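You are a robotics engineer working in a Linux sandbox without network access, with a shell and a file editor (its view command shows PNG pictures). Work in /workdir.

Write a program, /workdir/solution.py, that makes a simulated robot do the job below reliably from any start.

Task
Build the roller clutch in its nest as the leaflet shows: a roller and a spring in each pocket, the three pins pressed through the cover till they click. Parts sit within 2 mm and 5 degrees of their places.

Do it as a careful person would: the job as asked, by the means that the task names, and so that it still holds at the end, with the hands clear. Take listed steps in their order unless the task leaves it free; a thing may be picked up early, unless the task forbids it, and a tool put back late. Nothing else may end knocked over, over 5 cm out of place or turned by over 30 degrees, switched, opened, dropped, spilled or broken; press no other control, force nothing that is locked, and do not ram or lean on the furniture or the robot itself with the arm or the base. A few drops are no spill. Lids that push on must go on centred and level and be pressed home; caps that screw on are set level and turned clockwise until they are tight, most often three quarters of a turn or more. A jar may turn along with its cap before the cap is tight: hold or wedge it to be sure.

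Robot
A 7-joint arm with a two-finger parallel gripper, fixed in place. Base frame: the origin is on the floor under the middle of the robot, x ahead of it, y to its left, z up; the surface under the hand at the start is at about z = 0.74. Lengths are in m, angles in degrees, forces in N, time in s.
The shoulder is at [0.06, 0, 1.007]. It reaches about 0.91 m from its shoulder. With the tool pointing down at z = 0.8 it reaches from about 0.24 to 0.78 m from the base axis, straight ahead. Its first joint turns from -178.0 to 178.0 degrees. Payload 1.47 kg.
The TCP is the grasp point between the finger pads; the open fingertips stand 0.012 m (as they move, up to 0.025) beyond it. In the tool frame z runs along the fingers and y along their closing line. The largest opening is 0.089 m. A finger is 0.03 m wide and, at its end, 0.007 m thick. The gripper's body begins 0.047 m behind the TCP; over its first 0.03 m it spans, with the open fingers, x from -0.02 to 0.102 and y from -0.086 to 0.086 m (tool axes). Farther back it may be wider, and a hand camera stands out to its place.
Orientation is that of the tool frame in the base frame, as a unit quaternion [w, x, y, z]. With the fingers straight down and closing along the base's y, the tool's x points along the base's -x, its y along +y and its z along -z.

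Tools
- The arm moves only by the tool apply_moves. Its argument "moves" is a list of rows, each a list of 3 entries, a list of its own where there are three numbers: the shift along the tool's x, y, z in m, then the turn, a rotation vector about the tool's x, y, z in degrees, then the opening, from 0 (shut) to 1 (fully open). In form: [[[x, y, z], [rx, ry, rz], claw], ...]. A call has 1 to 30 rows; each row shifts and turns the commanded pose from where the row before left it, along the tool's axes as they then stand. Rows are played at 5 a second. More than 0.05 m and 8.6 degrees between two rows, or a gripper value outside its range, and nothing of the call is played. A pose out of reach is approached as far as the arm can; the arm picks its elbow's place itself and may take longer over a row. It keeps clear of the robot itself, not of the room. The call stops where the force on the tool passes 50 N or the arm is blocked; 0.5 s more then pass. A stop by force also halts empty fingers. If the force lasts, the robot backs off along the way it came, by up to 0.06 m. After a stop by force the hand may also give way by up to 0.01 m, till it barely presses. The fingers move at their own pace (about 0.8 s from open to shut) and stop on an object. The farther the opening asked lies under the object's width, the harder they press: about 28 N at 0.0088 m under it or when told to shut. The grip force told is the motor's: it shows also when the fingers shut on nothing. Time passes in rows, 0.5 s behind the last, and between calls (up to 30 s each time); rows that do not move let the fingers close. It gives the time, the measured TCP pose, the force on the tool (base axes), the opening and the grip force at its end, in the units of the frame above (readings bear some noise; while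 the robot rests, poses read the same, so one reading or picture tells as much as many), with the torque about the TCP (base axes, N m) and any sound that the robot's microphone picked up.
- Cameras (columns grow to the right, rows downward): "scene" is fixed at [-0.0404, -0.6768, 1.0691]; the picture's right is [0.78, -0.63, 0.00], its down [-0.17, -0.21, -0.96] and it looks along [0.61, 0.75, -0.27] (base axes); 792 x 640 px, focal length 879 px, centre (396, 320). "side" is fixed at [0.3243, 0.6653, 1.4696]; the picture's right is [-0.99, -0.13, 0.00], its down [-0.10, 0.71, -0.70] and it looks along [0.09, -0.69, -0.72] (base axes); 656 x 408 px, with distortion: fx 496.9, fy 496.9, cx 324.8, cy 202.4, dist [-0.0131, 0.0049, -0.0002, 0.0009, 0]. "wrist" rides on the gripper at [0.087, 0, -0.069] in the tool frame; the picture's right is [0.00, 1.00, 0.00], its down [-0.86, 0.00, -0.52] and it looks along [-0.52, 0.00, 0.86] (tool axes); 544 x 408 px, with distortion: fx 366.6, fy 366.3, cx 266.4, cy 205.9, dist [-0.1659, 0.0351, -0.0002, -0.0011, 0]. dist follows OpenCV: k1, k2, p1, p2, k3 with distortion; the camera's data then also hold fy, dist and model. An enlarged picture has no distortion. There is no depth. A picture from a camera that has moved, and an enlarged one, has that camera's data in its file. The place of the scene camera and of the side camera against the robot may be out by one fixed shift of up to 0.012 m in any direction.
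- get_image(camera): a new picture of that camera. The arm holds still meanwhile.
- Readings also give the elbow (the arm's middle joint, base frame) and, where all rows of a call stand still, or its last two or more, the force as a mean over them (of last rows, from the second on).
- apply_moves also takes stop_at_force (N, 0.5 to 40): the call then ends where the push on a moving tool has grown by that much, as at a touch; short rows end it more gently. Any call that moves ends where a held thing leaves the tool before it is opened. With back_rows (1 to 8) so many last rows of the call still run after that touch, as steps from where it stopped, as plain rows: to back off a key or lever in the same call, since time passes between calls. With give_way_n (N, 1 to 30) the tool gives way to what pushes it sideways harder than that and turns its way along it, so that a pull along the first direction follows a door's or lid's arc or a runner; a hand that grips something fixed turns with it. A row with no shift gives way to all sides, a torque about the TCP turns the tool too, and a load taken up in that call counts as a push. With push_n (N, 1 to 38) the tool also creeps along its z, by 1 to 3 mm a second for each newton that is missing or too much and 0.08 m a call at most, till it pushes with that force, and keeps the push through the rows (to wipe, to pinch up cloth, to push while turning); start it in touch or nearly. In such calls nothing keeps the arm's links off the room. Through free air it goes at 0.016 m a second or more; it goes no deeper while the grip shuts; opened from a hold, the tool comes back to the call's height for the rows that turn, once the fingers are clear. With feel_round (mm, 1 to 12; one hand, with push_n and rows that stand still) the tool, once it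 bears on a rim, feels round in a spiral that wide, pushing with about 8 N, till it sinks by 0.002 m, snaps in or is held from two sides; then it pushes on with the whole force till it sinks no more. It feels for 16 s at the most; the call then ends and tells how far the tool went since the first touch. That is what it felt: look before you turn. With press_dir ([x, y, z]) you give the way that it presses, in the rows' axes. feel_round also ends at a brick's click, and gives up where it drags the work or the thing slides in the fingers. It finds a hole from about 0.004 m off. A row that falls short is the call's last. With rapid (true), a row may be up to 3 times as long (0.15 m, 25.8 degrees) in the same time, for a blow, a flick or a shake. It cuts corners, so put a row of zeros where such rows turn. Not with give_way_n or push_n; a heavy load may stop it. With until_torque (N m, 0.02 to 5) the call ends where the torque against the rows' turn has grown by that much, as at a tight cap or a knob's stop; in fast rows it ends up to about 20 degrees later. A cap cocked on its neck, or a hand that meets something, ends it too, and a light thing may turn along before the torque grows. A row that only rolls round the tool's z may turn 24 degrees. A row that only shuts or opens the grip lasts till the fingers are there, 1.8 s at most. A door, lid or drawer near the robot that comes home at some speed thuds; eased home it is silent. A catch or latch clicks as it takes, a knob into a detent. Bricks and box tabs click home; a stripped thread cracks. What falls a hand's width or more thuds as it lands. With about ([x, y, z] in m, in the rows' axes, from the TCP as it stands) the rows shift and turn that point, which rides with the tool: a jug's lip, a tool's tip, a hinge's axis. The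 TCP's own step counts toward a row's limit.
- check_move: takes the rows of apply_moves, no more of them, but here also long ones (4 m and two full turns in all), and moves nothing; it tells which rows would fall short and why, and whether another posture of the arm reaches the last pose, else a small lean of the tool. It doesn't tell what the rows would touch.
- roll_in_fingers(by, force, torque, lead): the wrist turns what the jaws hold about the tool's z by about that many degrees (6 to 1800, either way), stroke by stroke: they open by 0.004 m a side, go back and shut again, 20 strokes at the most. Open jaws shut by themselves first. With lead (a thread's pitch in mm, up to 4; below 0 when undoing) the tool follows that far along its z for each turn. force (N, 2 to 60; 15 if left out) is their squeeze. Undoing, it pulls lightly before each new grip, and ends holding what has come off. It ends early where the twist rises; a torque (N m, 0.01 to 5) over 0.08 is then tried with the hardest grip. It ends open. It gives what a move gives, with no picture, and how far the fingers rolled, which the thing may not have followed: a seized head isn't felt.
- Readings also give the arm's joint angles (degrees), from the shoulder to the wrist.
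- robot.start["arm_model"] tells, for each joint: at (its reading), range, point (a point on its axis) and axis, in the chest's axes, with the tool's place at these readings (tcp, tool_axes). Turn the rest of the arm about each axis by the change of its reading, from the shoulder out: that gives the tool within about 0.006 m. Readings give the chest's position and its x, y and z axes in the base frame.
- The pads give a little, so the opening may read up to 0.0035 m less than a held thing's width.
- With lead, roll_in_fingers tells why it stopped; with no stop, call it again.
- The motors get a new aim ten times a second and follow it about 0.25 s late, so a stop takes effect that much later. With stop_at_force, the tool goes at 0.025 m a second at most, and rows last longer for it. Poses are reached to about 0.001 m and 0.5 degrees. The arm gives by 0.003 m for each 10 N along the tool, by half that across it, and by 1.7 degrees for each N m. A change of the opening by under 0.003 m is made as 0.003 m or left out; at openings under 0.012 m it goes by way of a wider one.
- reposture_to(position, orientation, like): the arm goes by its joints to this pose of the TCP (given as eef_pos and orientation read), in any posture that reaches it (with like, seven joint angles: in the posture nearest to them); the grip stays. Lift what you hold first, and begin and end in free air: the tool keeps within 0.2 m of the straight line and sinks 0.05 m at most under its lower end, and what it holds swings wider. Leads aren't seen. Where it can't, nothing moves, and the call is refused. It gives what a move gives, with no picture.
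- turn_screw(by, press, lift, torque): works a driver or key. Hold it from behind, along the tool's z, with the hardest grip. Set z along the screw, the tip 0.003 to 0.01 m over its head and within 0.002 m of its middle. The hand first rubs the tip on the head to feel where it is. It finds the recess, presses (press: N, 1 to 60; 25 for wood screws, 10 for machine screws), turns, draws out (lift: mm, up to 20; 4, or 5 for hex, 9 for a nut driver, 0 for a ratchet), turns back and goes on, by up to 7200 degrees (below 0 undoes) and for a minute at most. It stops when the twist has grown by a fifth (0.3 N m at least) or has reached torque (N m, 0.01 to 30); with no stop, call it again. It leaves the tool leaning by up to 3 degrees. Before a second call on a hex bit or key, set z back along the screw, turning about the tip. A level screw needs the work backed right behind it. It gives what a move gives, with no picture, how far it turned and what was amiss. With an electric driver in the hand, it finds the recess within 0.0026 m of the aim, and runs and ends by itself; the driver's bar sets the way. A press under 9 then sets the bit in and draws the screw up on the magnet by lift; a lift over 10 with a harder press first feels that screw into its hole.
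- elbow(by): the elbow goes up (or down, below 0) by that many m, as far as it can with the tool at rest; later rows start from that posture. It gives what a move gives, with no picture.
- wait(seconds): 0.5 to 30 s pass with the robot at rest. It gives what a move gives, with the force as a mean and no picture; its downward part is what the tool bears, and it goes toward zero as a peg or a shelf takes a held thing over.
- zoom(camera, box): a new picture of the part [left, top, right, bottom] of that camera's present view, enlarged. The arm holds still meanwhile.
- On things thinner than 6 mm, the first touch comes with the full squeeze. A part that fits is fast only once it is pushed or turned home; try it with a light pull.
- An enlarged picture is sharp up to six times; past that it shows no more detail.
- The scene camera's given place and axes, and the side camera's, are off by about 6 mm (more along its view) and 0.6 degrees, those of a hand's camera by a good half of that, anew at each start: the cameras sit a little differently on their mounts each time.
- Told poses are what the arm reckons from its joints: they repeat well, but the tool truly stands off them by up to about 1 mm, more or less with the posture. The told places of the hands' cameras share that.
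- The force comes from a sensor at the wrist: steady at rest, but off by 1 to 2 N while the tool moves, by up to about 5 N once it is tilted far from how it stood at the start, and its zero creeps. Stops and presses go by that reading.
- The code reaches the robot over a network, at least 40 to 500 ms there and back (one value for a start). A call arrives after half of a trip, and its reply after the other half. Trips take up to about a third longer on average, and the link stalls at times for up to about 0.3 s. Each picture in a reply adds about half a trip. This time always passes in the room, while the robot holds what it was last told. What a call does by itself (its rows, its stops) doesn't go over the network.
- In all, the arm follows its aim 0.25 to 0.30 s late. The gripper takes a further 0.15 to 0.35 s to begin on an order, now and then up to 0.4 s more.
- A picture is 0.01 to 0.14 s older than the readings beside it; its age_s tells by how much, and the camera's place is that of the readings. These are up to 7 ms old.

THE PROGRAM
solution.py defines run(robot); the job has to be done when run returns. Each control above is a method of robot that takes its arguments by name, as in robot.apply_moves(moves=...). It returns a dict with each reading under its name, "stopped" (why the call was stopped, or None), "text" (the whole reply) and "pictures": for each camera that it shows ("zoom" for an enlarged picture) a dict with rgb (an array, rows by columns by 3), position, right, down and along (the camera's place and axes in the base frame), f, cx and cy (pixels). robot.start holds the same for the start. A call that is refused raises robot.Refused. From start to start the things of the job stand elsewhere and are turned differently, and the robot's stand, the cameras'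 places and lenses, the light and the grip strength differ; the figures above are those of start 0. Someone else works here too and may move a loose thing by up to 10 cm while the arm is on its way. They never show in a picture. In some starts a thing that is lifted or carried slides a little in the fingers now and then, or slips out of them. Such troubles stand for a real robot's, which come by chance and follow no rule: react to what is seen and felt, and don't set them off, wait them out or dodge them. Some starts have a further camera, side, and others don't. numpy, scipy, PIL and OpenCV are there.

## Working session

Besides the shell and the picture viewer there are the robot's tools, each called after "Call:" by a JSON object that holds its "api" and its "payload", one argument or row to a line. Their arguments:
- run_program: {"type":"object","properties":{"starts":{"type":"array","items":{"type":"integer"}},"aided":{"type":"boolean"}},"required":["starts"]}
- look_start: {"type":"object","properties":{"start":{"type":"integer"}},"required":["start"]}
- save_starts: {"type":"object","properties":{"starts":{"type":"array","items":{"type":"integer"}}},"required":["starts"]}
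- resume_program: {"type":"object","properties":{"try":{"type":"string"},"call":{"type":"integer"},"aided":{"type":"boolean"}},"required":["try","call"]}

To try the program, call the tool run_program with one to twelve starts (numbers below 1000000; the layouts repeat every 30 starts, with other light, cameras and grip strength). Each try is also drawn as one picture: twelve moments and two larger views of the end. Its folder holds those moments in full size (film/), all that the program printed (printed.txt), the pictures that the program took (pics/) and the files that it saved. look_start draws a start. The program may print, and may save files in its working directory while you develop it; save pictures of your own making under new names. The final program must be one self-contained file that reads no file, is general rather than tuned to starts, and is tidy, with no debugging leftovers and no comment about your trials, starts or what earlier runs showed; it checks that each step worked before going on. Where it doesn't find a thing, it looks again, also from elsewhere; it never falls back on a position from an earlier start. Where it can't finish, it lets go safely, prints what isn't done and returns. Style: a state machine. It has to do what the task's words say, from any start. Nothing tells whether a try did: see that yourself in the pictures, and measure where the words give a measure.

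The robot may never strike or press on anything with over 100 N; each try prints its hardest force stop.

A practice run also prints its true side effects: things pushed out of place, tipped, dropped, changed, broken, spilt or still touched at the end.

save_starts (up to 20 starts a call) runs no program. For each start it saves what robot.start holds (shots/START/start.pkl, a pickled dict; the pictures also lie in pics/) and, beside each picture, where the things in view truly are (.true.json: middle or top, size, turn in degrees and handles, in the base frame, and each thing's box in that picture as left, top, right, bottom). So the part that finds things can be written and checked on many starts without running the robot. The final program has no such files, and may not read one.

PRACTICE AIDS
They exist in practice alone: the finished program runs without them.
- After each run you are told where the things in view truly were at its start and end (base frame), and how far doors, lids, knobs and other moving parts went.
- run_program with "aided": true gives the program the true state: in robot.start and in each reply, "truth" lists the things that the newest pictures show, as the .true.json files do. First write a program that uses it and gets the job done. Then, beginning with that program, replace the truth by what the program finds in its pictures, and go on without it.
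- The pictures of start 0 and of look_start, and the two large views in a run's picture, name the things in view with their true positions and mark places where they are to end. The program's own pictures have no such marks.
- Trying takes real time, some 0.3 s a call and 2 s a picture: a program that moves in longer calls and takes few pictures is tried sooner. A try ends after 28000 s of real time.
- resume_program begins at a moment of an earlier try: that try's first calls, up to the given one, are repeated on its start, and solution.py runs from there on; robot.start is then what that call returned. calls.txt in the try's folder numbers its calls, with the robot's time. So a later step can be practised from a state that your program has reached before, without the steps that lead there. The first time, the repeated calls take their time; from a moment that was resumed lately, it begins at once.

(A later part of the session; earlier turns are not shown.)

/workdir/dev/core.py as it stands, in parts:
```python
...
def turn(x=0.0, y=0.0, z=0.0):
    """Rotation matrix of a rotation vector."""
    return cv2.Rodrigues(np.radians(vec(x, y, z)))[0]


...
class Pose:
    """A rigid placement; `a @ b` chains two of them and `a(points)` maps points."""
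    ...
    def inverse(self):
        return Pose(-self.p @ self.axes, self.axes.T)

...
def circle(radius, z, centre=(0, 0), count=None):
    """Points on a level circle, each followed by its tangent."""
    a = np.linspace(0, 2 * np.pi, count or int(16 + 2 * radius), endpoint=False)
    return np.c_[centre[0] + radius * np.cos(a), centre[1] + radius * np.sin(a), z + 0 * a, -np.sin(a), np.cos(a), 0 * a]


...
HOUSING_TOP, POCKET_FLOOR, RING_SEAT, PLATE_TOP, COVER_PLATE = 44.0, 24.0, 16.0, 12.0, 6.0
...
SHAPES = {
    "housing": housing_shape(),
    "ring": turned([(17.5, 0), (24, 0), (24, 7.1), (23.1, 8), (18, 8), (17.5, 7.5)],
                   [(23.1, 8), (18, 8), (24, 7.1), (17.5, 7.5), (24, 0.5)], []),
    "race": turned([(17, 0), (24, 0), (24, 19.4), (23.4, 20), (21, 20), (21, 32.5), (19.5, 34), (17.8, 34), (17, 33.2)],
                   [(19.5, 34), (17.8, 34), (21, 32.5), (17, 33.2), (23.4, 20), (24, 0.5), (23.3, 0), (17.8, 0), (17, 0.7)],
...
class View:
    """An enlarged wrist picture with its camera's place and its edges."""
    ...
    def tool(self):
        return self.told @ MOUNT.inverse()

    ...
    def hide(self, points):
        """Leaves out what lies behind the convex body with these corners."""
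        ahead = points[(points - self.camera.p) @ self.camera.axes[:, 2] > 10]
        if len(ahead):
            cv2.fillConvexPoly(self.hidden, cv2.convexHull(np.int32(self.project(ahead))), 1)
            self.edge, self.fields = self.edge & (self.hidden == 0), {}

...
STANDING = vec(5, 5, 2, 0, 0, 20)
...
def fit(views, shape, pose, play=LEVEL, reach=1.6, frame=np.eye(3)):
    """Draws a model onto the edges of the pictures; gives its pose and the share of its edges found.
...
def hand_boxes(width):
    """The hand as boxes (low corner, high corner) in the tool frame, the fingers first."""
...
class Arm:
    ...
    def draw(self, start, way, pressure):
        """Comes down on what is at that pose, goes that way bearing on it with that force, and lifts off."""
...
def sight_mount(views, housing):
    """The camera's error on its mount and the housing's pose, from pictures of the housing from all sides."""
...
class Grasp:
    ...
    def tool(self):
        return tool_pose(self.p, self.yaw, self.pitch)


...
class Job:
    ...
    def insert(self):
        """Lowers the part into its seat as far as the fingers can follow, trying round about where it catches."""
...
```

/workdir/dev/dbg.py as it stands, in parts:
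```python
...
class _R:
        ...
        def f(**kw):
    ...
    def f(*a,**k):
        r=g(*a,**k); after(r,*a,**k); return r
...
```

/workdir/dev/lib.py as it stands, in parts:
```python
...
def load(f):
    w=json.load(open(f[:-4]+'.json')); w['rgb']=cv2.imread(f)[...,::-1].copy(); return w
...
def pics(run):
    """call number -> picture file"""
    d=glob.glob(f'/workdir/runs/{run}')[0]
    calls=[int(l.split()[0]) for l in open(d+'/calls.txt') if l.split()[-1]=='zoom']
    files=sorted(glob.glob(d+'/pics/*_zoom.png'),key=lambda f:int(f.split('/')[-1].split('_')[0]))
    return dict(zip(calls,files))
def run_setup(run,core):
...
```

```bash
cd /workdir && ls runs | tail -30; for r in runs/032_* runs/031_*; do echo $r; grep -h -i "calib" $r/log.txt | head -3; done
```

```text
028_start92
028_start96
028_start97
028_start99
029_start116
030_start116
031_start200
031_start201
031_start202
031_start203
031_start204
031_start205
031_start206
031_start207
031_start208
031_start209
031_start210
031_start222
032_start212
032_start213
032_start214
032_start215
032_start216
032_start217
032_start218
032_start219
032_start220
032_start221
032_start223
032_start229
runs/032_start212
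calibrate #4 ring0
  calib 7 [-1.65 -2.05 -5.37] [-0.24 -0.02 -0.05] [569.17 169.96   0.29] 89.93606847530833
  calib 7 [-1.66 -2.25 -5.39] [-0.31 -0.01 -0.07] [569.18 169.96   0.29] 89.94977096763657
runs/032_start213
calibrate #4 ring0
  calib 7 [ -1.68  -2.64 -11.77] [-0.31  0.1  -0.19] [567.81 120.57  -0.46] 90.65854206569128
  calib 7 [ -1.84  -2.71 -11.78] [-0.32  0.16 -0.19] [567.84 120.55  -0.41] 90.61189142377319
runs/032_start214
calibrate #4 ring0
  calib 7 [ 2.68 -3.69 11.2 ] [ 0.3  -0.23  1.16] [567.88 170.01  -0.16] 88.69941109251104
  calib 7 [ 2.56 -3.43 11.26] [ 0.39 -0.3   1.68] [567.82 170.    -0.17] 88.1926720130958
runs/032_start215
calibrate #4 ring0
  calib 7 [-1.62 -0.6  -1.96] [-0.12 -0.29  0.02] [568.41 169.82  -0.19] 89.82877571814072
  calib 7 [-1.46 -0.7  -1.97] [-0.16 -0.33 -0.04] [568.41 169.82  -0.19] 89.86089548036762
runs/032_start216
calibrate #4 ring0
  calib 7 [-0.07 -2.53 -0.36] [-0.12 -0.1   0.07] [568.5  120.23   0.08] 89.9764128003744
  calib 7 [-0.02 -2.61 -0.37] [-0.15 -0.12  0.06] [568.51 120.24   0.09] 89.98075987794523
runs/032_start217
calibrate #4 ring0
  calib 7 [ 1.1   2.94 -0.96] [ 0.39 -0.03 -0.07] [567.73  19.29   0.19] 90.22379381612053
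  calib 7 [ 1.13  3.24 -0.91] [ 0.49 -0.04 -0.09] [567.71  19.29   0.18] 90.23586393468818
runs/032_start218
calibrate #4 ring0
  calib 7 [ 0.23 -1.21 -4.82] [-0.16 -0.2   0.  ] [568.94 -30.63  -0.97] 90.03948349333865
  calib 7 [ 0.34 -1.3  -4.84] [-0.2  -0.23 -0.04] [568.95 -30.64  -0.96] 90.06877303128498
runs/032_start219
calibrate #4 ring0
  calib 7 [-0.98  0.26  4.49] [-0.03  0.19 -0.01] [618.25 119.46  -0.08] 90.20199011945574
  calib 7 [-1.09  0.24  4.48] [-0.04  0.22  0.03] [618.25 119.46  -0.08] 90.18624947548898
runs/032_start220
calibrate #8 ring0
  calib 7 [-2.55  2.37 -3.55] [ 0.09  0.12 -0.  ] [568.21 269.62   0.17] 90.18073403099504
  calib 7 [-2.58  2.45 -3.55] [0.11 0.12 0.02] [568.21 269.62   0.18] 90.16288075926526
runs/032_start221
calibrate #4 ring0
  calib 7 [-1.92  2.19 -3.28] [ 0.07 -0.04 -0.09] [567.28 220.42  -0.29] 90.09835094723127
  calib 7 [-1.89  2.25 -3.27] [ 0.09 -0.04 -0.1 ] [567.28 220.42  -0.29] 90.11003447675192
runs/032_start223
calibrate #8 ring0
  calib 7 [ 0.05  0.19 -1.23] [ 0.24 -0.15 -0.06] [568.41 220.     0.13] 90.35539034649274
  calib 7 [ 0.16  0.36 -1.19] [ 0.3  -0.18 -0.11] [568.4  219.99   0.12] 90.38025760591464
runs/032_start229
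calibrate #4 ring0
  calib 7 [ 0.66 -2.56  2.17] [ 0.07  0.01 -0.03] [667.94  19.78   0.15] 90.28751573768055
  calib 7 [ 0.66 -2.51  2.18] [ 0.09  0.01 -0.04] [667.94  19.78   0.15] 90.29067177240297
runs/031_start200
calibrate #4 ring0
  calib 7 [ 0.92 -2.17  5.21] [0.16 0.07 0.04] [568.2   69.18   0.09] 29.70701706686521
  calib 7 [ 0.88 -2.05  5.19] [0.19 0.08 0.06] [568.19  69.18   0.12] 89.6935754948352
runs/031_start201
calibrate #4 ring0
  calib 6 [ 2.2  -1.82  0.17] [ 0.41 -0.09 -0.02] [568.41 169.62  -0.13] 89.77643685237096
  calib 7 [ 1.3  -1.79  0.58] [0.44 0.2  0.11] [568.24 169.62  -0.35] 89.7387305948812
runs/031_start202
calibrate #4 ring0
  calib 7 [-3.54  0.51 -0.62] [-0.45 -0.24  0.05] [567.72 -29.96  -0.26] 89.75521188853683
  calib 7 [-3.41  0.16 -0.68] [-0.57 -0.27  0.  ] [567.73 -29.97  -0.27] 89.7827341743956
runs/031_start203
calibrate #4 ring0
  calib 7 [-0.96 -1.02  0.42] [-0.03  0.42 -0.15] [567.76 119.71   0.07] 90.16858575656767
  calib 7 [-1.16 -1.04  0.43] [-0.03  0.47 -0.08] [567.76 119.71   0.06] 90.14035803692714
runs/031_start204
calibrate #4 ring0
  calib 5 [-2.45 -5.09 -5.02] [-0.03  0.08  0.01] [ 569.4  -229.68   -0.12] 90.11319915519313
  calib 7 [-1.6  -4.67 -4.89] [ 0.12 -0.24  0.06] [ 569.38 -229.65   -0.18] 89.99369415546509
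runs/031_start205
calibrate #4 ring0
  calib 5 [-0.44  0.65 -3.47] [-0.12  0.32  0.01] [568.85  70.9   -0.03] 90.4273638972693
  calib 6 [-0.47  1.12 -3.63] [0.02 0.33 0.08] [568.87  70.81   0.23] 90.42058071885297
runs/031_start206
calibrate #4 ring0
  calib 7 [ 2.97  2.37 -8.41] [0.15 0.05 0.02] [617.95 119.7    0.36] 90.08533453409552
  calib 7 [ 2.95  2.48 -8.39] [0.19 0.05 0.03] [617.94 119.7    0.36] 90.07347486553877
runs/031_start207
calibrate #4 ring0
  calib 7 [ 1.19  1.39 -0.07] [ 0.34  0.15 -0.06] [567.61  20.22   0.72] 90.16855569234211
  calib 7 [ 1.13  1.63 -0.02] [ 0.43  0.16 -0.03] [567.6   20.22   0.72] 90.15418110805543
runs/031_start208
calibrate #4 ring0
  calib 7 [ 1.26 -1.73 -0.53] [-0.23 -0.17 -0.11] [618.04 120.11  -0.05] 89.96484439883575
  calib 7 [ 1.37 -1.91 -0.54] [-0.29 -0.19 -0.16] [618.04 120.11  -0.06] 89.99255562261166
runs/031_start209
calibrate #4 ring0
  calib 7 [-1.59 -1.    2.49] [ 0.02 -0.    0.08] [567.44 120.03  -0.22] 90.1992028199504
  calib 7 [-1.61 -1.    2.5 ] [0.02 0.   0.09] [567.44 120.03  -0.23] 90.19288173111735
runs/031_start210
calibrate #4 ring0
  calib 7 [-0.72 -2.34 -3.43] [-0.18  0.23  0.02] [568.2   20.07  -0.61] 90.12903776441807
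  calib 7 [-0.84 -2.47 -3.43] [-0.22  0.26  0.07] [568.21  20.07  -0.63] 90.11569607622549
runs/031_start222
calibrate #8 ring0
  calib 7 [0.23 0.6  6.58] [-0.15 -0.04  0.12] [568.39 220.38   0.15] 89.6417378775129
  calib 7 [0.23 0.48 6.56] [-0.19 -0.04  0.13] [568.4  220.38   0.15] 89.62652451138234
```

```bash
cd /workdir && head -60 runs/032_start214/log.txt | cut -c1-220; grep -n "housing \[" runs/032_start214/log.txt | head -60
```

```text
find_housing #0 ring0
   #1 t3.1 apply_moves n12 {'rapid': True} p[540.7  -0.4 250.1] e[ 0.2 -0.4  0.7] w26.0 F[0.4, 0.3, 0.4] J[-6, -9, 5, 128, 1, 44, 0] 
calibrate #4 ring0
   #5 t5.2 apply_moves n5 {'rapid': True} p[520.3 160.7 131.6] e[-0.4  0.7 -0.3] w26.0 F[0.2, 0.1, 0.3] J[4, 5, 15, 131, -2, 34, 2] 
   #7 t7.6 apply_moves n8 {'rapid': True} p[566.9 203.8 151. ] e[ 0.9 -0.2  0.1] w26.0 F[0.0, -0.3, -0.2] J[17, 19, 5, 105, -1, 55, 114] 
   #9 t9.3 apply_moves n5 {'rapid': True} p[521.7 230.2  97.7] e[0.2 0.5 1. ] w26.0 F[0.6, 0.4, 0.4] J[33, 19, 3, 117, -42, 49, 117] 
   #11 t10.9 apply_moves n4 {'rapid': True} p[529.1 193.3 115.9] e[-0.   0.1 -0. ] w26.0 F[0.2, 0.1, -0.4] J[6, 15, 16, 117, -6, 47, 52] 
   #13 t13.1 apply_moves n7 {'rapid': True} p[547.7 138.3 115.4] e[-0.3 -0.9 -0.5] w26.0 F[0.1, -0.1, -0.2] J[-8, 16, 25, 117, -9, 47, -41] 
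   #15 t14.7 apply_moves n4 {'rapid': True} p[564.3 106.   96.1] e[-0.3  0.3 -0.5] w26.0 F[0.1, -0.1, -0.1] J[-46, 28, 51, 120, 12, 40, -97] 
   #17 t16.1 elbow n0 {'by': 0.3} p[564.6 105.7  96.4] e[ 0.1 -0.1 -0. ] w26.0 F[0.1, -0.1, -0.3] J[-23, 21, 26, 119, 30, 44, -109] 
   #18 t17.6 apply_moves n5 {'rapid': True} p[583.6 154.  150.5] e[ 0.   0.5 -0.4] w26.0 F[0.2, -0.1, -0.3] J[-5, 20, 24, 105, -10, 56, -105] 
  calib 7 [ 2.68 -3.69 11.2 ] [ 0.3  -0.23  1.16] [567.88 170.01  -0.16] 88.69941109251104
  calib 7 [ 2.56 -3.43 11.26] [ 0.39 -0.3   1.68] [567.82 170.    -0.17] 88.1926720130958
   #20 t23.0 apply_moves n18 {'rapid': False} p[567.7 170.   68.7] e[-0.1  0.  -0.2] w66.0 F[0.0, -0.4, -0.4] J[11, 24, 7, 112, -4, 43, 3] 
   #21 t25.1 apply_moves n11 {'stop_at_force': 3} p[568.  170.1  64.4] e[0.1 0.1 5. ] w66.0 F[-0.2, -0.5, 0.6] J[11, 25, 7, 112, -4, 43, 3] stopped in row 7: the force on the tool changed by as much as was asked; the com
   #22 t26.3 apply_moves n3 {'rapid': False} p[567.3 170.  123.4] e[-0.5 -0.  -0.5] w66.0 F[0.0, -0.2, -0.1] J[11, 19, 8, 110, -3, 50, 2] 
  origin [  0.     0.   740.31]
survey #22 ring0
   #23 t27.7 apply_moves n4  p[566.4 169.7 240.2] e[-1.2 -0.3  0.2] w66.0 F[-0.2, 0.0, -0.6] J[10, 11, 8, 100, -2, 68, 1] 
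   #24 t29.9 apply_moves n8 {'rapid': True} p[ 324.9 -110.9  257.4] e[-1.5 -0.2 -1.8] w26.0 F[0.1, 0.2, -0.3] J[-13, -46, -7, 151, -6, 66, 5] 
   #27 t31.6 apply_moves n4 {'rapid': True} p[347.8  13.9 259.1] e[-0.4  0.4 -0.2] w26.0 F[0.0, 0.3, -0.3] J[2, -45, 0, 150, 0, 66, 0] 
   #30 t33.3 apply_moves n4 {'rapid': True} p[315.4 135.6 259.4] e[0.4 0.6 0.1] w26.0 F[0.2, -0.1, -0.2] J[17, -46, 8, 150, 7, 66, -6] 
   #33 t35.0 apply_moves n4 {'rapid': True} p[233.4 230.8 259.5] e[ 0.3 -0.   0.2] w26.0 F[0.1, -0.2, -0.2] J[32, -47, 16, 150, 14, 68, -13] 
   #36 t36.7 apply_moves n4 {'rapid': True} p[294.8 312.1 249.9] e[ 0.5 -0.3  0.5] w26.0 F[0.2, -0.2, -0.2] J[29, -30, 21, 144, 15, 48, -11] 
   #39 t38.5 apply_moves n5 {'rapid': True} p[400.  191.2 249.6] e[-0.1 -0.7  0.2] w26.0 F[0.0, 0.0, -0.1] J[15, -28, 12, 144, 8, 47, -7] 
   #42 t40.4 apply_moves n5 {'rapid': True} p[448.1  38.8 249.4] e[-0.4 -0.4 -0. ] w26.0 F[0.1, 0.0, -0.1] J[1, -28, 3, 144, 2, 47, -2] 
   #45 t42.4 apply_moves n5 {'rapid': True} p[ 431.  -120.6  249.3] e[-0.5 -0.5 -0.1] w26.0 F[0.2, 0.1, 0.1] J[-12, -28, -5, 144, -3, 47, 2] 
   #48 t44.0 apply_moves n4 {'rapid': True} p[ 565.7 -124.4  249.1] e[ 0.3  0.1 -0.3] w26.0 F[0.1, 0.1, -0.2] J[-9, -2, -4, 120, 0, 45, 0] 
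   #51 t45.9 apply_moves n5 {'rapid': True} p[574.2  77.1 250.4] e[-0.5  0.4  1. ] w26.0 F[0.1, 0.1, -0.5] J[2, -2, 6, 120, 0, 45, 0] 
   #54 t47.8 apply_moves n5 {'rapid': True} p[507.4 266.6 250.2] e[0.3 0.1 0.8] w26.0 F[0.2, 0.2, -0.1] J[13, -2, 17, 120, 1, 45, 0] 
   #57 t49.8 apply_moves n5 {'rapid': True} p[372.3 416.6 249.6] e[0.  0.3 0.2] w26.0 F[0.2, -0.4, -0.6] J[24, -2, 28, 120, 1, 45, -1] 
   #60 t51.6 apply_moves n4 {'rapid': True} p[519.7 443.8 242.2] e[ 0.9 -0.5  0.9] w26.0 F[0.4, 0.0, 0.0] J[23, 17, 23, 102, -11, 37, 7] 
   #63 t53.5 apply_moves n5 {'rapid': True} p[636.5 273.8 241.5] e[-0.1 -1.   0.2] w26.0 F[0.2, 0.3, 0.1] J[11, 16, 15, 103, -7, 37, 4] 
   #66 t55.4 apply_moves n5 {'rapid': True} p[693.8  76.5 241.6] e[-0.3 -0.1  0.3] w26.0 F[0.2, 0.4, -0.2] J[0, 16, 7, 103, -3, 36, 2] 
   #69 t57.3 apply_moves n5 {'rapid': True} p[ 685.1 -129.4  240.5] e[-0.3  0.2 -0.8] w26.0 F[0.3, 0.3, -0.1] J[-11, 16, 0, 103, 0, 36, 0] 
  parts cover [725.9 576.2  34.6] y-179 t34 s0.35 | race [ 505.3 -228.7   16.2] y-0 t0 s0.43 | ring [ 746.1 -156.4    4.2] y0 t0 s0.48 | spring [672.9 369.5   6.5] y167 t0 s0.56 | spring [684.  476.1   6.1] y151 t0 s0.51
  MISSED roller [661. 273.   9.] r139 y1.0 t0
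  MISSED spring [648. 314.   9.] r165 y138.0 t0
  MISSED ring [ 754. -157.    4.] r376 y149.0 t0
  MISSED cover [621.   6.   8.] r172 y-73.0 t0
approach #71 ring0
   #72 t88.9 apply_moves n4 {'rapid': True} p[ 705.1 -148.9   94. ] e[-0.1  0.3  0.5] w26.0 F[-0.3, -0.2, -0.3] J[-12, 45, 0, 72, 0, 61, -3] 
   #74 t90.3 apply_moves n3 {'rapid': True} p[ 726.5 -152.4   85.7] e[-0.   0.6  0. ] w26.0 F[0.0, -0.2, -0.2] J[-12, 51, 0, 63, 0, 64, -3] 
  inspect ring [ 753.9 -157.3    3. ] y120 t0 s0.69 foot -1.0 moved [ 7.8 -0.9 -1.3] true[ 754. -157.    4.] y149.0 t0
   #76 t93.1 apply_moves n3 {'rapid': True} p[ 712.5 -150.    93.5] e[-0.5  0.1  0.2] w26.0 F[0.1, -0.1, -0.4] J[-12, 47, 0, 69, 0, 62, -3] 
   #78 t94.9 apply_moves n5 {'rapid': True} p[ 735.1 -153.9   85.6] e[ 0.8 -0.   0.1] w26.0 F[-0.1, -0.3, -0.4] J[-12, 54, 0, 57, 0, 67, -3] 
  inspect ring [ 753.9 -157.2    3.3] y60 t0 s0.69 foot -0.7 moved [ 0.1  0.1 -0.7] true[ 754. -157.    4.] y149.0 t0
  grasp fit [ 753.93 -157.2    26.02] tw3 pitch0.0 c0.01 o58
pick #79 ring0
   #80 t100.4 apply_moves n18 {'rapid': True} p[ 753.7 -157.1   33.7] e[-0.2  0.1 -0.1] w58.0 F[0.2, -0.3, -0.8] J[-12, 65, -1, 46, 1, 67, -3] 
   #81 t102.0 apply_moves n5 {'stop_at_force': 4} p[ 754.  -157.1   26. ] e[ 0.1  0.1 -0.1] w58.0 F[-0.2, 0.0, -0.3] J[-12, 66, -1, 46, 1, 66, -3] 
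   #82 t104.2 apply_moves n3  p[ 754.  -157.2   26.3] e[ 0.1 -0.   0.2] w48.0 F[0.0, -0.3, -0.2] J[-12, 66, -1, 46, 1, 66, -3] 
carry #82 ring0
   #83 t109.6 apply_moves n24 {'rapid': False} p[568.4 169.9  82. ] e[ 0.5 -0.1 -0.3] w48.0 F[0.1, 0.1, -0.8] J[7, 23, 12, 112, -6, 44, 4] 
  held exp[-0.17  0.   26.29] dfoot[ 0.3  -1.94 -0.19] dmid[ 0.3  -1.94 -0.19] rot[ 0.  -0.  -0.5] s0.73 true[0.3 1.1 0. ] t0
insert #84 ring0
   #85 t111.0 apply_moves n3 {'rapid': False} p[568.4 168.6  72.4] e[ 0.2  0.5 -0.2] w48.0 F[0.3, 0.1, -0.6] J[7, 24, 12, 112, -7, 43, 4] 
   #86 t112.6 apply_moves n5 {'stop_at_force': 4} p[568.7 168.8  69.8] e[0.5 0.7 1.6] w48.0 F[-1.3, 2.3, 2.0] J[7, 24, 12, 112, -7, 42, 4] 
   #87 t113.8 apply_moves n3  p[568.8 169.6  68.9] e[0.9 1.1 2. ] w48.0 F[-2.0, 1.9, 4.0] J[7, 24, 11, 112, -7, 42, 4] 
   #88 t115.1 apply_moves n3  p[568.7 169.7  68.8] e[1.2 0.8 1.9] w48.0 F[-1.9, 1.9, 4.2] J[7, 24, 11, 112, -7, 42, 4] 
78:  housing [568.21 170.11] yaw88.19 z-0.6 s0.82
109:  housing [568.24 170.11] yaw88.17 z-0.6 s0.88
122:  housing [567.59 170.21] yaw88.19 z-0.6 s0.77
172:  housing [564.91 170.43] yaw87.85 z-0.2 s0.48
184:  housing [567.85 170.32] yaw88.21 z-0.4 s0.74
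200:  housing [568.18 170.28] yaw88.24 z-0.5 s0.75
220:  housing [568.06 169.96] yaw88.19 z-0.6 s0.84
233:  housing [567.53 170.24] yaw88.20 z-0.6 s0.76
248:  housing [568.14 170.16] yaw88.18 z-0.7 s0.82
261:  housing [567.47 170.15] yaw88.30 z-0.2 s0.67
275:  housing [568.05 169.8 ] yaw88.14 z-0.1 s0.71
292:  housing [569.1  172.77] yaw88.03 z-1.1 s0.70
306:  housing [567.98 170.22] yaw88.18 z-0.7 s0.81
377:  housing [566.42 172.52] yaw87.84 z-0.4 s0.60
391:  housing [568.08 170.06] yaw88.21 z-0.6 s0.80
409:  housing [568.4  170.11] yaw88.19 z-0.6 s0.85
460:  housing [565.34 170.24] yaw87.68 z-0.0 s0.50
472:  housing [567.89 170.15] yaw88.23 z0.1 s0.69
485:  housing [567.92 170.52] yaw88.24 z-0.5 s0.70
502:  housing [568.37 170.39] yaw88.23 z-1.0 s0.76
514:  housing [568.23 169.96] yaw88.18 z-0.7 s0.81
527:  housing [568.05 170.17] yaw88.17 z-0.6 s0.80
540:  housing [568.06 170.35] yaw88.14 z-0.8 s0.78
573:  housing [568.01 170.56] yaw88.17 z-0.7 s0.73
585:  housing [568.08 170.15] yaw88.19 z-0.5 s0.80
598:  housing [568.16 170.13] yaw88.16 z-0.6 s0.78
615:  housing [567.63 170.8 ] yaw88.29 z-0.8 s0.62
635:  housing [567.96 170.01] yaw88.21 z-0.5 s0.68
668:  housing [569.01 172.91] yaw88.22 z-0.3 s0.67
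680:  housing [568.12 170.24] yaw88.18 z-0.7 s0.81
771:  housing [566.25 172.74] yaw87.96 z0.2 s0.63
879:  housing [568.01 170.24] yaw88.20 z-0.2 s0.76
931:  housing [566.27 172.8 ] yaw87.95 z0.2 s0.64
1038:  housing [567.94 170.03] yaw88.22 z-0.5 s0.75
1092:  housing [566.38 172.48] yaw87.96 z0.2 s0.63
1200:  housing [568.19 170.23] yaw88.13 z-0.6 s0.70
1251:  housing [566.35 172.62] yaw87.94 z0.0 s0.61
1356:  housing [567.95 170.08] yaw88.14 z-0.4 s0.68
1409:  housing [566.35 172.66] yaw87.92 z-0.1 s0.64
1518:  housing [567.64 170.01] yaw88.10 z-0.9 s0.67
1571:  housing [566.38 172.72] yaw87.86 z0.0 s0.65
1685:  housing [567.44 170.17] yaw88.33 z-0.4 s0.66
1741:  housing [565.86 172.22] yaw88.13 z-0.0 s0.61
1844:  housing [567.65 170.02] yaw88.31 z-0.5 s0.68
1894:  housing [565.87 172.15] yaw88.13 z-0.1 s0.64
2001:  housing [567.43 170.29] yaw88.30 z-0.5 s0.69
2053:  housing [565.86 172.5 ] yaw88.08 z-0.2 s0.64
```

```bash
cd /workdir && cat src/d_arm.py && cat src/a_head.py
```

```text
# ---------------------------------------------------------------- the arm and the hand

FULL_OPENING = 89.0
SIDE_STIFFNESS, AXIAL_STIFFNESS = 5.0, 3.3     # N for each mm that the tool is held off its aim
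STILL = [[0, 0, 0], [0, 0, 0]]


class Mishap(Exception):
    """A step did not go as meant; the job looks again and retries."""


def fingertip(width):
    """How far the fingertips stand beyond the TCP at this opening."""
    return np.sqrt(55 ** 2 - (width / 2 - 9) ** 2) - 29.4


def hand_boxes(width):
    """The hand as boxes (low corner, high corner) in the tool frame, the fingers first."""
    half, tip = width / 2, fingertip(width)
    side = [((-15.5, half, tip - 55), (15.5, half + 7, tip)), ((-8.5, half, tip - 55), (8.5, half + 14, tip - 8)),
            ((-18, 0, -77), (18, half + 42, tip - 55))]
    mirrored = [((a[0], -b[1], a[2]), (b[0], -a[1], b[2])) for a, b in side]
    body = [((-20, -45, -77), (102, 45, -47)), ((-42, -52, -150), (105, 52, -77)), ((-55, -55, -290), (55, 55, -150))]
    return [box for pair in zip(side, mirrored) for box in pair] + body


def posture(pose):
    """The distance from shoulder to wrist, and the sizes of the three wrist angles, for a pose with the elbow up."""
    upper_arm, forearm, along = 297.7, 351.2, pose.axes[:, 2]
    ahead = toward(bearing(pose.p)) - 0.7 * UP
    for _ in range(5):
        crank = ahead - (ahead @ along) * along
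        wrist = pose.p - 247 * along - 76 * crank / np.linalg.norm(crank) - SHOULDER
        span = np.linalg.norm(wrist)
        bend = np.arccos(np.clip((span ** 2 + forearm ** 2 - upper_arm ** 2) / (2 * span * forearm), -1, 1))
        slope = np.arcsin(wrist[2] / span) - bend - np.radians(12.75)
        ahead = np.cos(slope) * toward(heading(wrist)) + np.sin(slope) * UP
    hinge = np.cross(ahead, along) / np.linalg.norm(np.cross(ahead, along))
    cosines = vec(hinge @ toward(heading(wrist) + 90), ahead @ along, -hinge @ pose.axes[:, 1])
    return span, *np.degrees(np.arccos(np.clip(cosines, -1, 1)))


def strain(pose):
    """0 where the arm gets there with its joints bent and clear of their stops, a few more near full stretch, else infinite."""
    span, fifth, sixth, seventh = posture(pose)
    possible = 215 < span < 646 and fifth < 110 and sixth > 14 and seventh < 130 + 0.4 * (180 - pose.tilt)
    return max(span - 632, 0) / 4 if possible else np.inf


def within_reach(pose):
    return strain(pose) == 0


def drawn_in(pose):
    """A pose near that one from which the arm can swing and twist freely."""
    yaw, pitch, _ = tool_angles(pose)
    radius = np.clip(apart(pose.p, SHOULDER), 340, 540)
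    return tool_pose(around_shoulder(radius, bearing(pose.p), pose.p[2]), yaw, np.clip(pitch, -10, 3))


class Arm:
    """Moves the tool to poses in the bench's frame and keeps track of what was commanded."""

    def __init__(self, robot):
        self.robot, self.reply = robot, robot.start
        self.origin = ROUGH_BENCH
        self.clicks = 0
        self.aim = self.pose
        self.twist = -robot.start["joint angles"][6]
        self.opening, self.gripped = FULL_OPENING, 0.0
        self.mount_error = Pose()

    @property
    def pose(self):
        w, x, y, z = self.reply["orientation"]
        return Pose(1000 * vec(*self.reply["eef_pos"]) - self.origin, Rotation.from_quat([x, y, z, w]).as_matrix())

    @property
    def width(self):
        return 1000 * self.reply["grip_width"]

    @property
    def force(self):
        return vec(*self.reply.get("mean force", self.reply["ft_force"]))

    def resume(self):
        """Takes the pose that the arm stands in as the one to go on from."""
        self.aim, self.twist = self.pose, -self.reply["joint angles"][6]

    def play(self, steps, **options):
        """Plays rows; tells whether all of them ran."""
        claw = float(np.clip(self.opening / FULL_OPENING, 0, 1))
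        for first in range(0, len(steps), 30):
            self.reply = self.robot.apply_moves(moves=[[*step, claw] for step in steps[first:first + 30]], **options)
            self.clicks += any(sound in str(self.reply.get("heard")) for sound in ("snap", "click"))
            slipped = self.gripped and (self.width < self.gripped - 4 or "left the tool" in (self.reply["stopped"] or ""))
            if slipped or self.reply["stopped"] or "out of reach" in self.reply["text"]:
                self.resume()
                if slipped:
                    self.gripped = 0.0
                    raise Mishap("the part slipped out of the fingers")
                return False
        return True

    def way(self, start, goal, stride, swing):
        """Poses along an arc round the shoulder that never take the last joint through its stops."""
        def coordinates(pose):
            yaw, pitch, roll = tool_angles(pose)
            return vec(apart(pose.p, SHOULDER), bearing(pose.p), pose.p[2], wrap(yaw - bearing(pose.p)), pitch, roll)

        first, last = coordinates(start), coordinates(goal)
        if start is self.aim:
            first[3] = self.twist + wrap(first[3] - self.twist)
        way = last - first
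        length = np.linalg.norm([way[0], np.radians(way[1]) * max(first[0], last[0]), way[2]])
        count = int(max(length / stride, (np.hypot(way[1] + way[3], way[4]) + abs(way[5])) / swing)) + 1
        return [tool_pose(around_shoulder(radius, angle, z), angle + twist, pitch, roll)
                for radius, angle, z, twist, pitch, roll in np.linspace(first, last, count + 1)[1:]]

    def steps_to(self, goal, stride, swing):
        """The rows to a pose, rounded as the robot rounds them."""
        steps = []
        for pose in self.way(self.aim, goal, stride, swing):
            change = self.aim.inverse() @ pose
            shift = np.round(change.p, 1)
            spin = np.round(Rotation.from_matrix(change.axes).as_rotvec(degrees=True), 1)
            self.aim = self.aim @ Pose(shift, turn(*spin))
            steps.append([(shift / 1000).tolist(), spin.tolist()])
        self.twist = wrap(goal.yaw - bearing(goal.p))
        return steps

    def move(self, *goals, brisk=False, settle=2):
        """Goes through free air by way of these poses."""
        steps = []
        for goal in goals:
            if np.linalg.norm(goal.p - self.aim.p) > 0.2 or np.abs(goal.axes - self.aim.axes).max() > 0.003:
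                steps += self.steps_to(goal, *((80, 20) if brisk else (40, 8))) + [STILL]
        if self.play(steps + [STILL] * (settle - 1), rapid=brisk):
            drift = self.pose.p - self.aim.p
            self.aim = self.aim.shifted(drift - 0.6 * np.clip(drift, -0.8, 0.8))
            return
        if self.reply["stopped"]:
            raise Mishap(f"the move ended early ({self.reply['stopped']})")
        if np.linalg.norm(goals[-1].p - self.aim.p) > 4 or np.abs(goals[-1].axes - self.aim.axes).max() > 0.05:
            raise Mishap("the arm fell short")

    def feel(self, *goals, force, stride=2.0):
        """Goes gently by way of these poses; tells whether it got there without meeting that force."""
        return self.play([step for goal in goals for step in self.steps_to(goal, stride, 2)] + [STILL], stop_at_force=force)

    def draw(self, start, way, pressure):
        """Comes down on what is at that pose, goes that way bearing on it with that force, and lifts off."""
        if self.feel(start.shifted(4 * UP), force=4, stride=3.0):
            self.feel(start.shifted(-3 * UP), force=2, stride=0.5)
            start = start.shifted((self.pose.p[2] - start.p[2] - pressure / AXIAL_STIFFNESS) * UP)
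            self.move(start)
            self.feel(start.shifted(way), force=7, stride=0.6)
        self.move(self.aim.shifted(26 * UP), settle=1)

    def give_way(self, unloaded, down=0.0):
        """One short step that yields to the sideways load and goes so far down."""
        sideways = np.clip((self.force - unloaded) * (1, 1, 0) / SIDE_STIFFNESS, -0.6, 0.6)
        self.play(self.steps_to(self.aim.shifted(sideways - down * UP), 5, 5) + [STILL] * 2)

    def work_down(self, height, unloaded, force):
        """Pushes down to a height with up to that force, letting chamfers guide the tool."""
        while self.pose.p[2] > height and (self.force - unloaded)[2] < force and self.aim.p[2] > height - force:
            self.give_way(unloaded, 1.0 + force / 30)

    def relax(self, unloaded):
        """Sheds a sideways load, which would fling the held part as the fingers open."""
        for _ in range(4):
            if apart(self.force, unloaded) > 1.1:
                self.give_way(unloaded)

    def grip(self, opening):
        self.opening, self.gripped = opening, 0.0
        self.play([STILL] * 3)

    def rise(self, height):
        if self.aim.p[2] < height - 1:
            self.play(self.steps_to(self.aim.shifted((height - self.aim.p[2]) * UP), 30, 8))

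    def raise_elbow(self):
        """Brings the elbow back up where it has drifted sideways, which uses up the last joint's range."""
        elbow = 1000 * vec(*self.reply["elbow"]) - self.origin - SHOULDER
        if abs(elbow @ toward(bearing(self.aim.p) + 90)) > 110:
            self.reply = self.robot.elbow(by=0.3)
            self.resume()

    def unwind(self):
        """Takes the arm to its plain posture, high over the bench, where its joints have wound up."""
        joints = self.reply["joint angles"]
        if max(abs(joints[2]), abs(joints[4])) > 70:
            self.rise(270)
            angle = float(np.clip(bearing(self.aim.p), -30, 30))
            goal = tool_pose(around_shoulder(400, angle, 280), angle)
            x, y, z, w = Rotation.from_matrix(goal.axes).as_quat().tolist()
            self.reply = self.robot.reposture_to(position=((goal.p + self.origin) / 1000).tolist(), orientation=[w, x, y, z],
                                                 like=[angle, -25, 0, 135, 0, 70, 0])
            self.resume()
        self.raise_elbow()

    def zoom(self, box):
        reply = self.robot.zoom(camera="wrist", box=[int(round(edge)) for edge in box])
        view = View(reply["pictures"]["zoom"], self.mount_error, self.origin)
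        for box in hand_boxes(self.width)[:6]:
            view.hide(view.tool(list(product(*zip(*box)))))
        return view

    def look_at(self, point, span):
        """A picture that shows `span` mm to each side of a point."""
        q = (self.pose @ MOUNT @ self.mount_error).inverse()(point)
        slant = q[:2] / q[2]
        pixel = vec(266.4, 205.9) + 366.6 * slant * (1 - 0.166 * slant @ slant)
        half = np.clip(366.6 * span / q[2], 34, 204) * vec(4 / 3, 1)
        centre = np.clip(pixel, half, vec(544, 408) - half)
        return self.zoom([*(centre - half), *(centre + half)])


def camera_over(point, yaw, pitch):
    """The tool pose that puts the camera at that point."""
    return tool_pose(point, yaw, pitch) @ Pose(-MOUNT.p)


"""Builds the roller clutch in its nest: ring, race, six rollers, six springs, cover, three pins.

Everything is found with the wrist camera, by laying edge models of the parts over its pictures.
Lengths are in mm and angles in degrees; z is counted from the bench top.
"""
from copy import copy
from dataclasses import dataclass
from functools import lru_cache
from itertools import product

import cv2
import numpy as np
from scipy import ndimage
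from scipy.optimize import least_squares
from scipy.spatial.transform import Rotation

ROUGH_BENCH = np.array([0.0, 0.0, 740.0])
SHOULDER = np.array([60.0, 0.0, 267.0])
UP = np.array([0.0, 0.0, 1.0])


# ---------------------------------------------------------------- geometry

def vec(*values):
    return np.array(values, float)


def turn(x=0.0, y=0.0, z=0.0):
    """Rotation matrix of a rotation vector."""
    return cv2.Rodrigues(np.radians(vec(x, y, z)))[0]


def wrap(angle, period=360.0):
    return (angle + period / 2) % period - period / 2


def heading(v):
    return np.degrees(np.arctan2(v[1], v[0]))


def toward(angle):
    return vec(np.cos(np.radians(angle)), np.sin(np.radians(angle)), 0)


def apart(a, b):
    """Distance in the plane of the bench."""
    return np.hypot(a[0] - b[0], a[1] - b[1])


class Pose:
    """A rigid placement; `a @ b` chains two of them and `a(points)` maps points."""

    def __init__(self, p=(0, 0, 0), axes=np.eye(3)):
        self.p, self.axes = np.array(p, float), axes

    def __call__(self, points):
        return np.asarray(points, float) @ self.axes.T + self.p

    def __matmul__(self, other):
        return Pose(self(other.p), self.axes @ other.axes)

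    def inverse(self):
        return Pose(-self.p @ self.axes, self.axes.T)

    def shifted(self, by):
        return Pose(self.p + by, self.axes)

    @property
    def yaw(self):
        return heading(self.axes[:, 0])

    @property
    def tilt(self):
        return np.degrees(np.arccos(np.clip(self.axes[2, 2], -1, 1)))


def tool_pose(p, yaw, pitch=0.0, roll=0.0):
    """Fingers down, camera side toward `yaw`; a positive pitch swings the fingertips that way."""
    return Pose(p, turn(z=yaw) @ turn(y=-pitch) @ turn(x=180 + roll))


def tool_angles(pose):
    """Yaw, pitch and roll as `tool_pose` takes them."""
    axes = pose.axes
    return pose.yaw, np.degrees(np.arcsin(axes[2, 0])), np.degrees(np.arctan2(-axes[2, 1], -axes[2, 2]))


def bearing(p):
    return heading(p - SHOULDER)


def around_shoulder(radius, angle, z):
    return vec(SHOULDER[0], SHOULDER[1], z) + radius * toward(angle)
```

```bash
cd /workdir && cat > dev/cal1.py <<'EOF'
import sys; sys.path.insert(0,'/workdir/dev')
from lib import *
import core
from core import *
run=sys.argv[1]
T,H,view=run_setup(run,core)
P=pics(run)
import re
c0=int(re.search(r'calibrate #(\d+)',T)[1])
calls=[k for k in sorted(P) if k>c0][:7]
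print(calls)
views=[core.View(load(P[k]),Pose()) for k in calls]
for v in views:
    for box in core.hand_boxes(26)[:6]: v.hide(v.tool(list(core.product(*zip(*box)))))
orig=core.reconcile
def rec(vs,ps):
    e,h=orig(vs,ps)
    print('calib',e.p,Rotation.from_matrix(e.axes).as_rotvec(degrees=True),h.p,h.yaw)
    marks = circle(45, HOUSING_TOP, count=6)[:, :3]
    for v,p in zip(vs,ps):
        q=v.camera.inverse()(p(marks)); m=(v.told@e).inverse()(h(marks))
        g=(m[:,:2]/m[:,2:]*q[:,2:]-q[:,:2])
        print('  pose',p.p,round(p.yaw,2),'gap rms',np.sqrt((g**2).mean()).round(2),'mean',g.mean(0))
    return e,h
core.reconcile=rec
e,h=core.sight_mount(views,Pose(H.p,turn(z=90)))
ims=[]
for v in views:
    v.camera=v.told@e
    pose,s=fit([v],SHAPES['housing'],h,STANDING,1.0)
    print(pose.p,round(pose.yaw,2),round(s,2))
    ims.append(draw(v,SHAPES['housing'],h))
ims=[cv2.resize(i,(640,480)) for i in ims]+[np.zeros((480,640,3),np.uint8)]*2
cv2.imwrite('pics/a.png',np.vstack([np.hstack(ims[i:i+3]) for i in (0,3,6)]))
EOF
python3 dev/cal1.py 032_start214; python3 dev/cal1.py 032_start213;python3 dev/cal1.py 032_start214 >/dev/null
```

```text
[6, 8, 10, 12, 14, 16, 19]
calib [ 2.68 -3.7  11.2 ] [ 0.3  -0.23  1.16] [567.88 170.01  -0.15] 88.7009494117076
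  pose [566.98 172.69  11.94] 89.88 gap rms 0.15 mean [0.04 0.19]
  pose [570.81 168.5   11.73] 89.89 gap rms 0.16 mean [ 0.03 -0.2 ]
  pose [567.2  174.69  10.7 ] 89.88 gap rms 0.26 mean [-0.32  0.16]
  pose [570.8  171.82  11.67] 89.93 gap rms 0.08 mean [ 0.02 -0.07]
  pose [566.05 173.36  11.9 ] 89.88 gap rms 0.29 mean [0.35 0.15]
  pose [565.49 165.53  10.81] 89.82 gap rms 0.24 mean [-0.22 -0.25]
  pose [564.63 169.62  11.84] 89.89 gap rms 0.1 mean [ 0.11 -0.01]
calib [ 2.56 -3.43 11.26] [ 0.39 -0.3   1.67] [567.82 170.    -0.17] 88.19570047873282
  pose [568.07 170.12  -0.  ] 88.7 gap rms 0.16 mean [0.02 0.21]
  pose [567.93 170.23  -0.18] 88.73 gap rms 0.14 mean [ 0.02 -0.18]
  pose [567.76 169.67  -0.33] 88.69 gap rms 0.22 mean [-0.26  0.16]
  pose [567.84 170.06  -0.13] 88.76 gap rms 0.07 mean [ 0.01 -0.08]
  pose [567.66 170.38   0.06] 88.73 gap rms 0.26 mean [0.33 0.12]
  pose [568.09 169.77  -0.31] 88.65 gap rms 0.24 mean [-0.18 -0.27]
  pose [567.79 169.93  -0.17] 88.74 gap rms 0.07 mean [0.08 0.01]
[568.03 170.09   0.01] 88.19 0.89
[567.86 170.19  -0.2 ] 88.22 0.82
[567.74 169.69  -0.31] 88.16 0.88
[567.77 170.05  -0.12] 88.25 0.85
[567.62 170.33   0.06] 88.22 0.75
[567.99 169.74  -0.31] 88.12 0.83
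[567.76 169.93  -0.23] 88.22 0.74
[6, 8, 10, 12, 14, 17, 20]
calib [ -1.79  -2.47 -11.75] [-0.24  0.14 -0.17] [567.83 120.55  -0.41] 90.58880337311064
  pose [562.65 117.77 -10.69] 90.4 gap rms 0.12 mean [-0.01  0.17]
  pose [567.47 128.28  -9.75] 90.36 gap rms 0.14 mean [ 0.17 -0.08]
  pose [565.23 121.37 -12.21] 90.4 gap rms 0.17 mean [-0.2  -0.07]
  pose [560.52 123.17  -9.51] 90.37 gap rms 0.06 mean [-0.05  0.06]
  pose [564.61 113.39  -9.22] 90.43 gap rms 0.37 mean [ 0.49 -0.17]
  pose [569.41 118.19 -11.37] 90.32 gap rms 0.26 mean [-0.31  0.01]
  pose [573.13 115.02  -9.9 ] 90.46 gap rms 0.09 mean [0.03 0.07]
calib [ -1.86  -2.65 -11.77] [-0.3   0.16 -0.17] [567.84 120.55  -0.41] 90.59927213196238
  pose [567.98 120.57  -0.45] 90.6 gap rms 0.11 mean [-0.01  0.15]
  pose [568.01 120.67  -0.56] 90.57 gap rms 0.13 mean [ 0.16 -0.09]
  pose [567.64 120.45  -0.7 ] 90.59 gap rms 0.17 mean [-0.22 -0.06]
  pose [567.84 120.48  -0.41] 90.6 gap rms 0.06 mean [-0.05  0.07]
  pose [567.36 120.73  -0.17] 90.65 gap rms 0.38 mean [ 0.51 -0.15]
  pose [568.1  120.4    0.15] 90.51 gap rms 0.24 mean [-0.3   0.01]
  pose [567.82 120.51  -0.7 ] 90.67 gap rms 0.08 mean [0.03 0.06]
[567.98 120.57  -0.46] 90.61 0.9
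[568.01 120.68  -0.53] 90.58 0.77
[567.65 120.44  -0.73] 90.6 0.84
[567.87 120.47  -0.41] 90.61 0.86
[567.36 120.76  -0.18] 90.65 0.68
[568.1  120.42   0.11] 90.52 0.82
[567.83 120.51  -0.67] 90.68 0.75
```

View /workdir/pics/a.png

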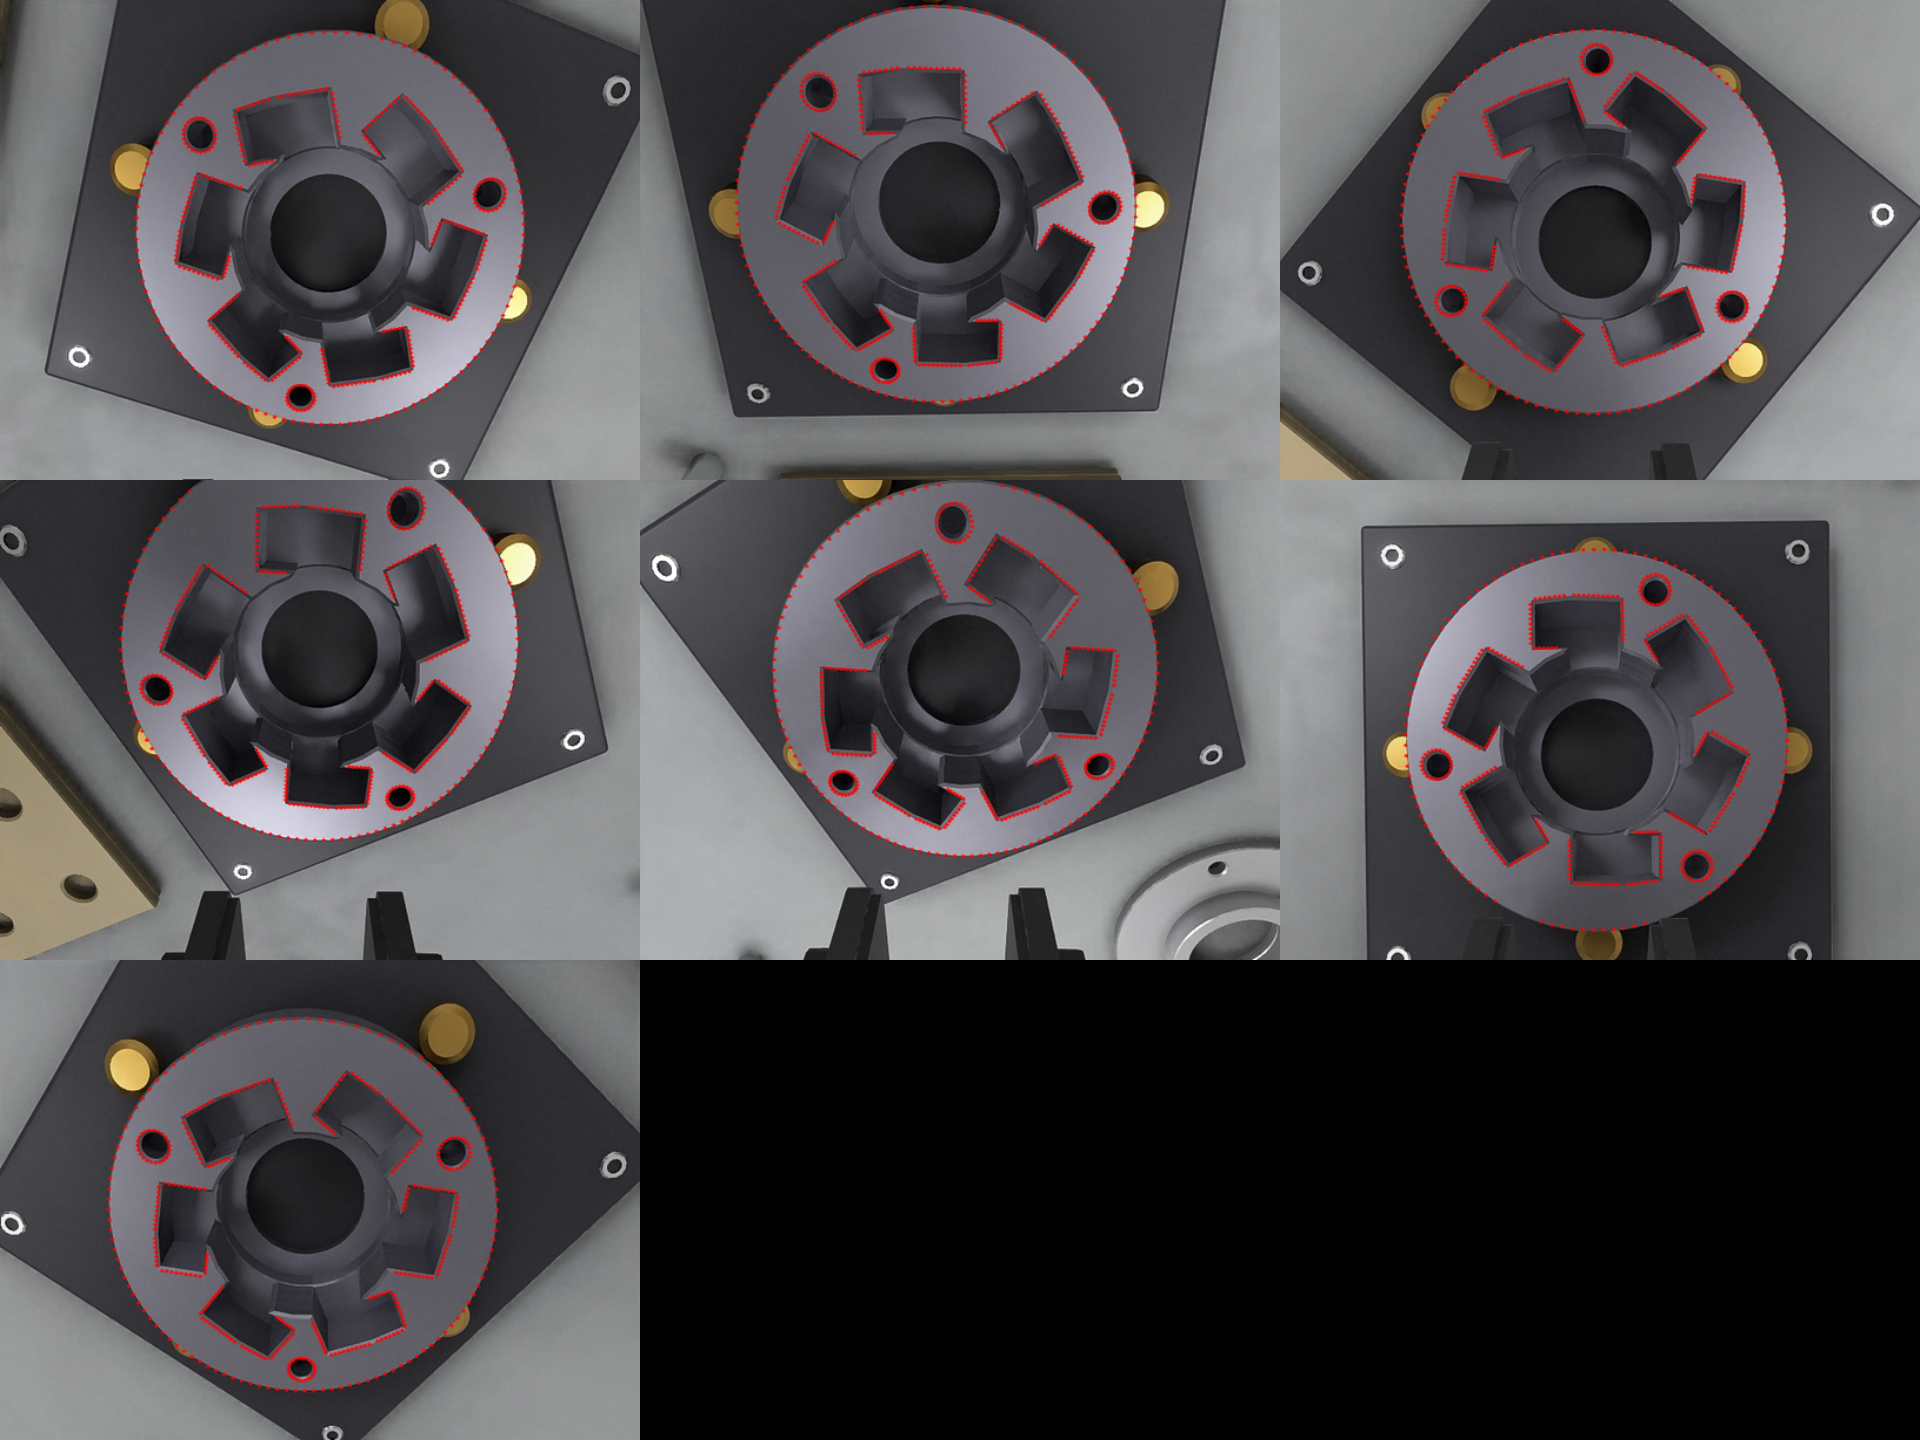

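```bash
cd /workdir && cat > dev/cal2.py <<'EOF'
import sys; sys.path.insert(0,'/workdir/dev')
from lib import *
import core,os,re
from core import *
out={}
for d in sorted(glob.glob('/workdir/runs/03[12]_*')+glob.glob('/workdir/runs/02[678]_*'))[int(sys.argv[1])::2]:
    run=os.path.basename(d)
    try:
        T,H,view=run_setup(run,core); P=pics(run)
        c0=int(re.search(r'calibrate #(\d+)',T)[1])
    except Exception as e: print(run,'skip',e); continue
    g=re.findall(r'calib \d+ \[(.*?)\] \[(.*?)\] \[(.*?)\] (\S+)',T)[-1]; f=lambda s:np.array([float(x) for x in s.split()])
    err=core.Pose(f(g[0]),core.turn(*f(g[1]))); H=Pose(f(g[2]),turn(z=float(g[3])))
    calls=[k for k in sorted(P) if k>c0][:7]
    S=[]
    for k in calls:
        v=core.View(load(P[k]),err)
        for box in core.hand_boxes(26)[:6]: v.hide(v.tool(list(core.product(*zip(*box)))))
        pose,s=fit([v],SHAPES['housing'],H,STANDING,1.5); pose,s=fit([v],SHAPES['housing'],pose,STANDING,1.0)
        if s>0.4: S.append(((v.told.p,v.told.axes),(v.camera.p,v.camera.axes),(pose.p,pose.axes)))
    held=[(f(a),f(b),float(s)) for a,b,s in re.findall(r'held exp\[(.*?)\] dfoot\[.*?\] dmid\[(.*?)\] rot\[.*?\] s(\S+)',T)]
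    out[run]=((err.p,err.axes),S,held)
    print(run,len(S),len(held),flush=True)
pickle.dump(out,open(f'/workdir/dev/cal{sys.argv[1]}.pkl','wb'))
EOF
(python3 dev/cal2.py 0 > /tmp/c0.txt 2>&1 &); python3 dev/cal2.py 1 | tail -3; sleep 5; tail -3 /tmp/c0.txt
```

```text
032_start219 7 22
032_start221 7 21
032_start229 7 22
032_start218 7 20
032_start220 7 26
032_start223 7 27
```

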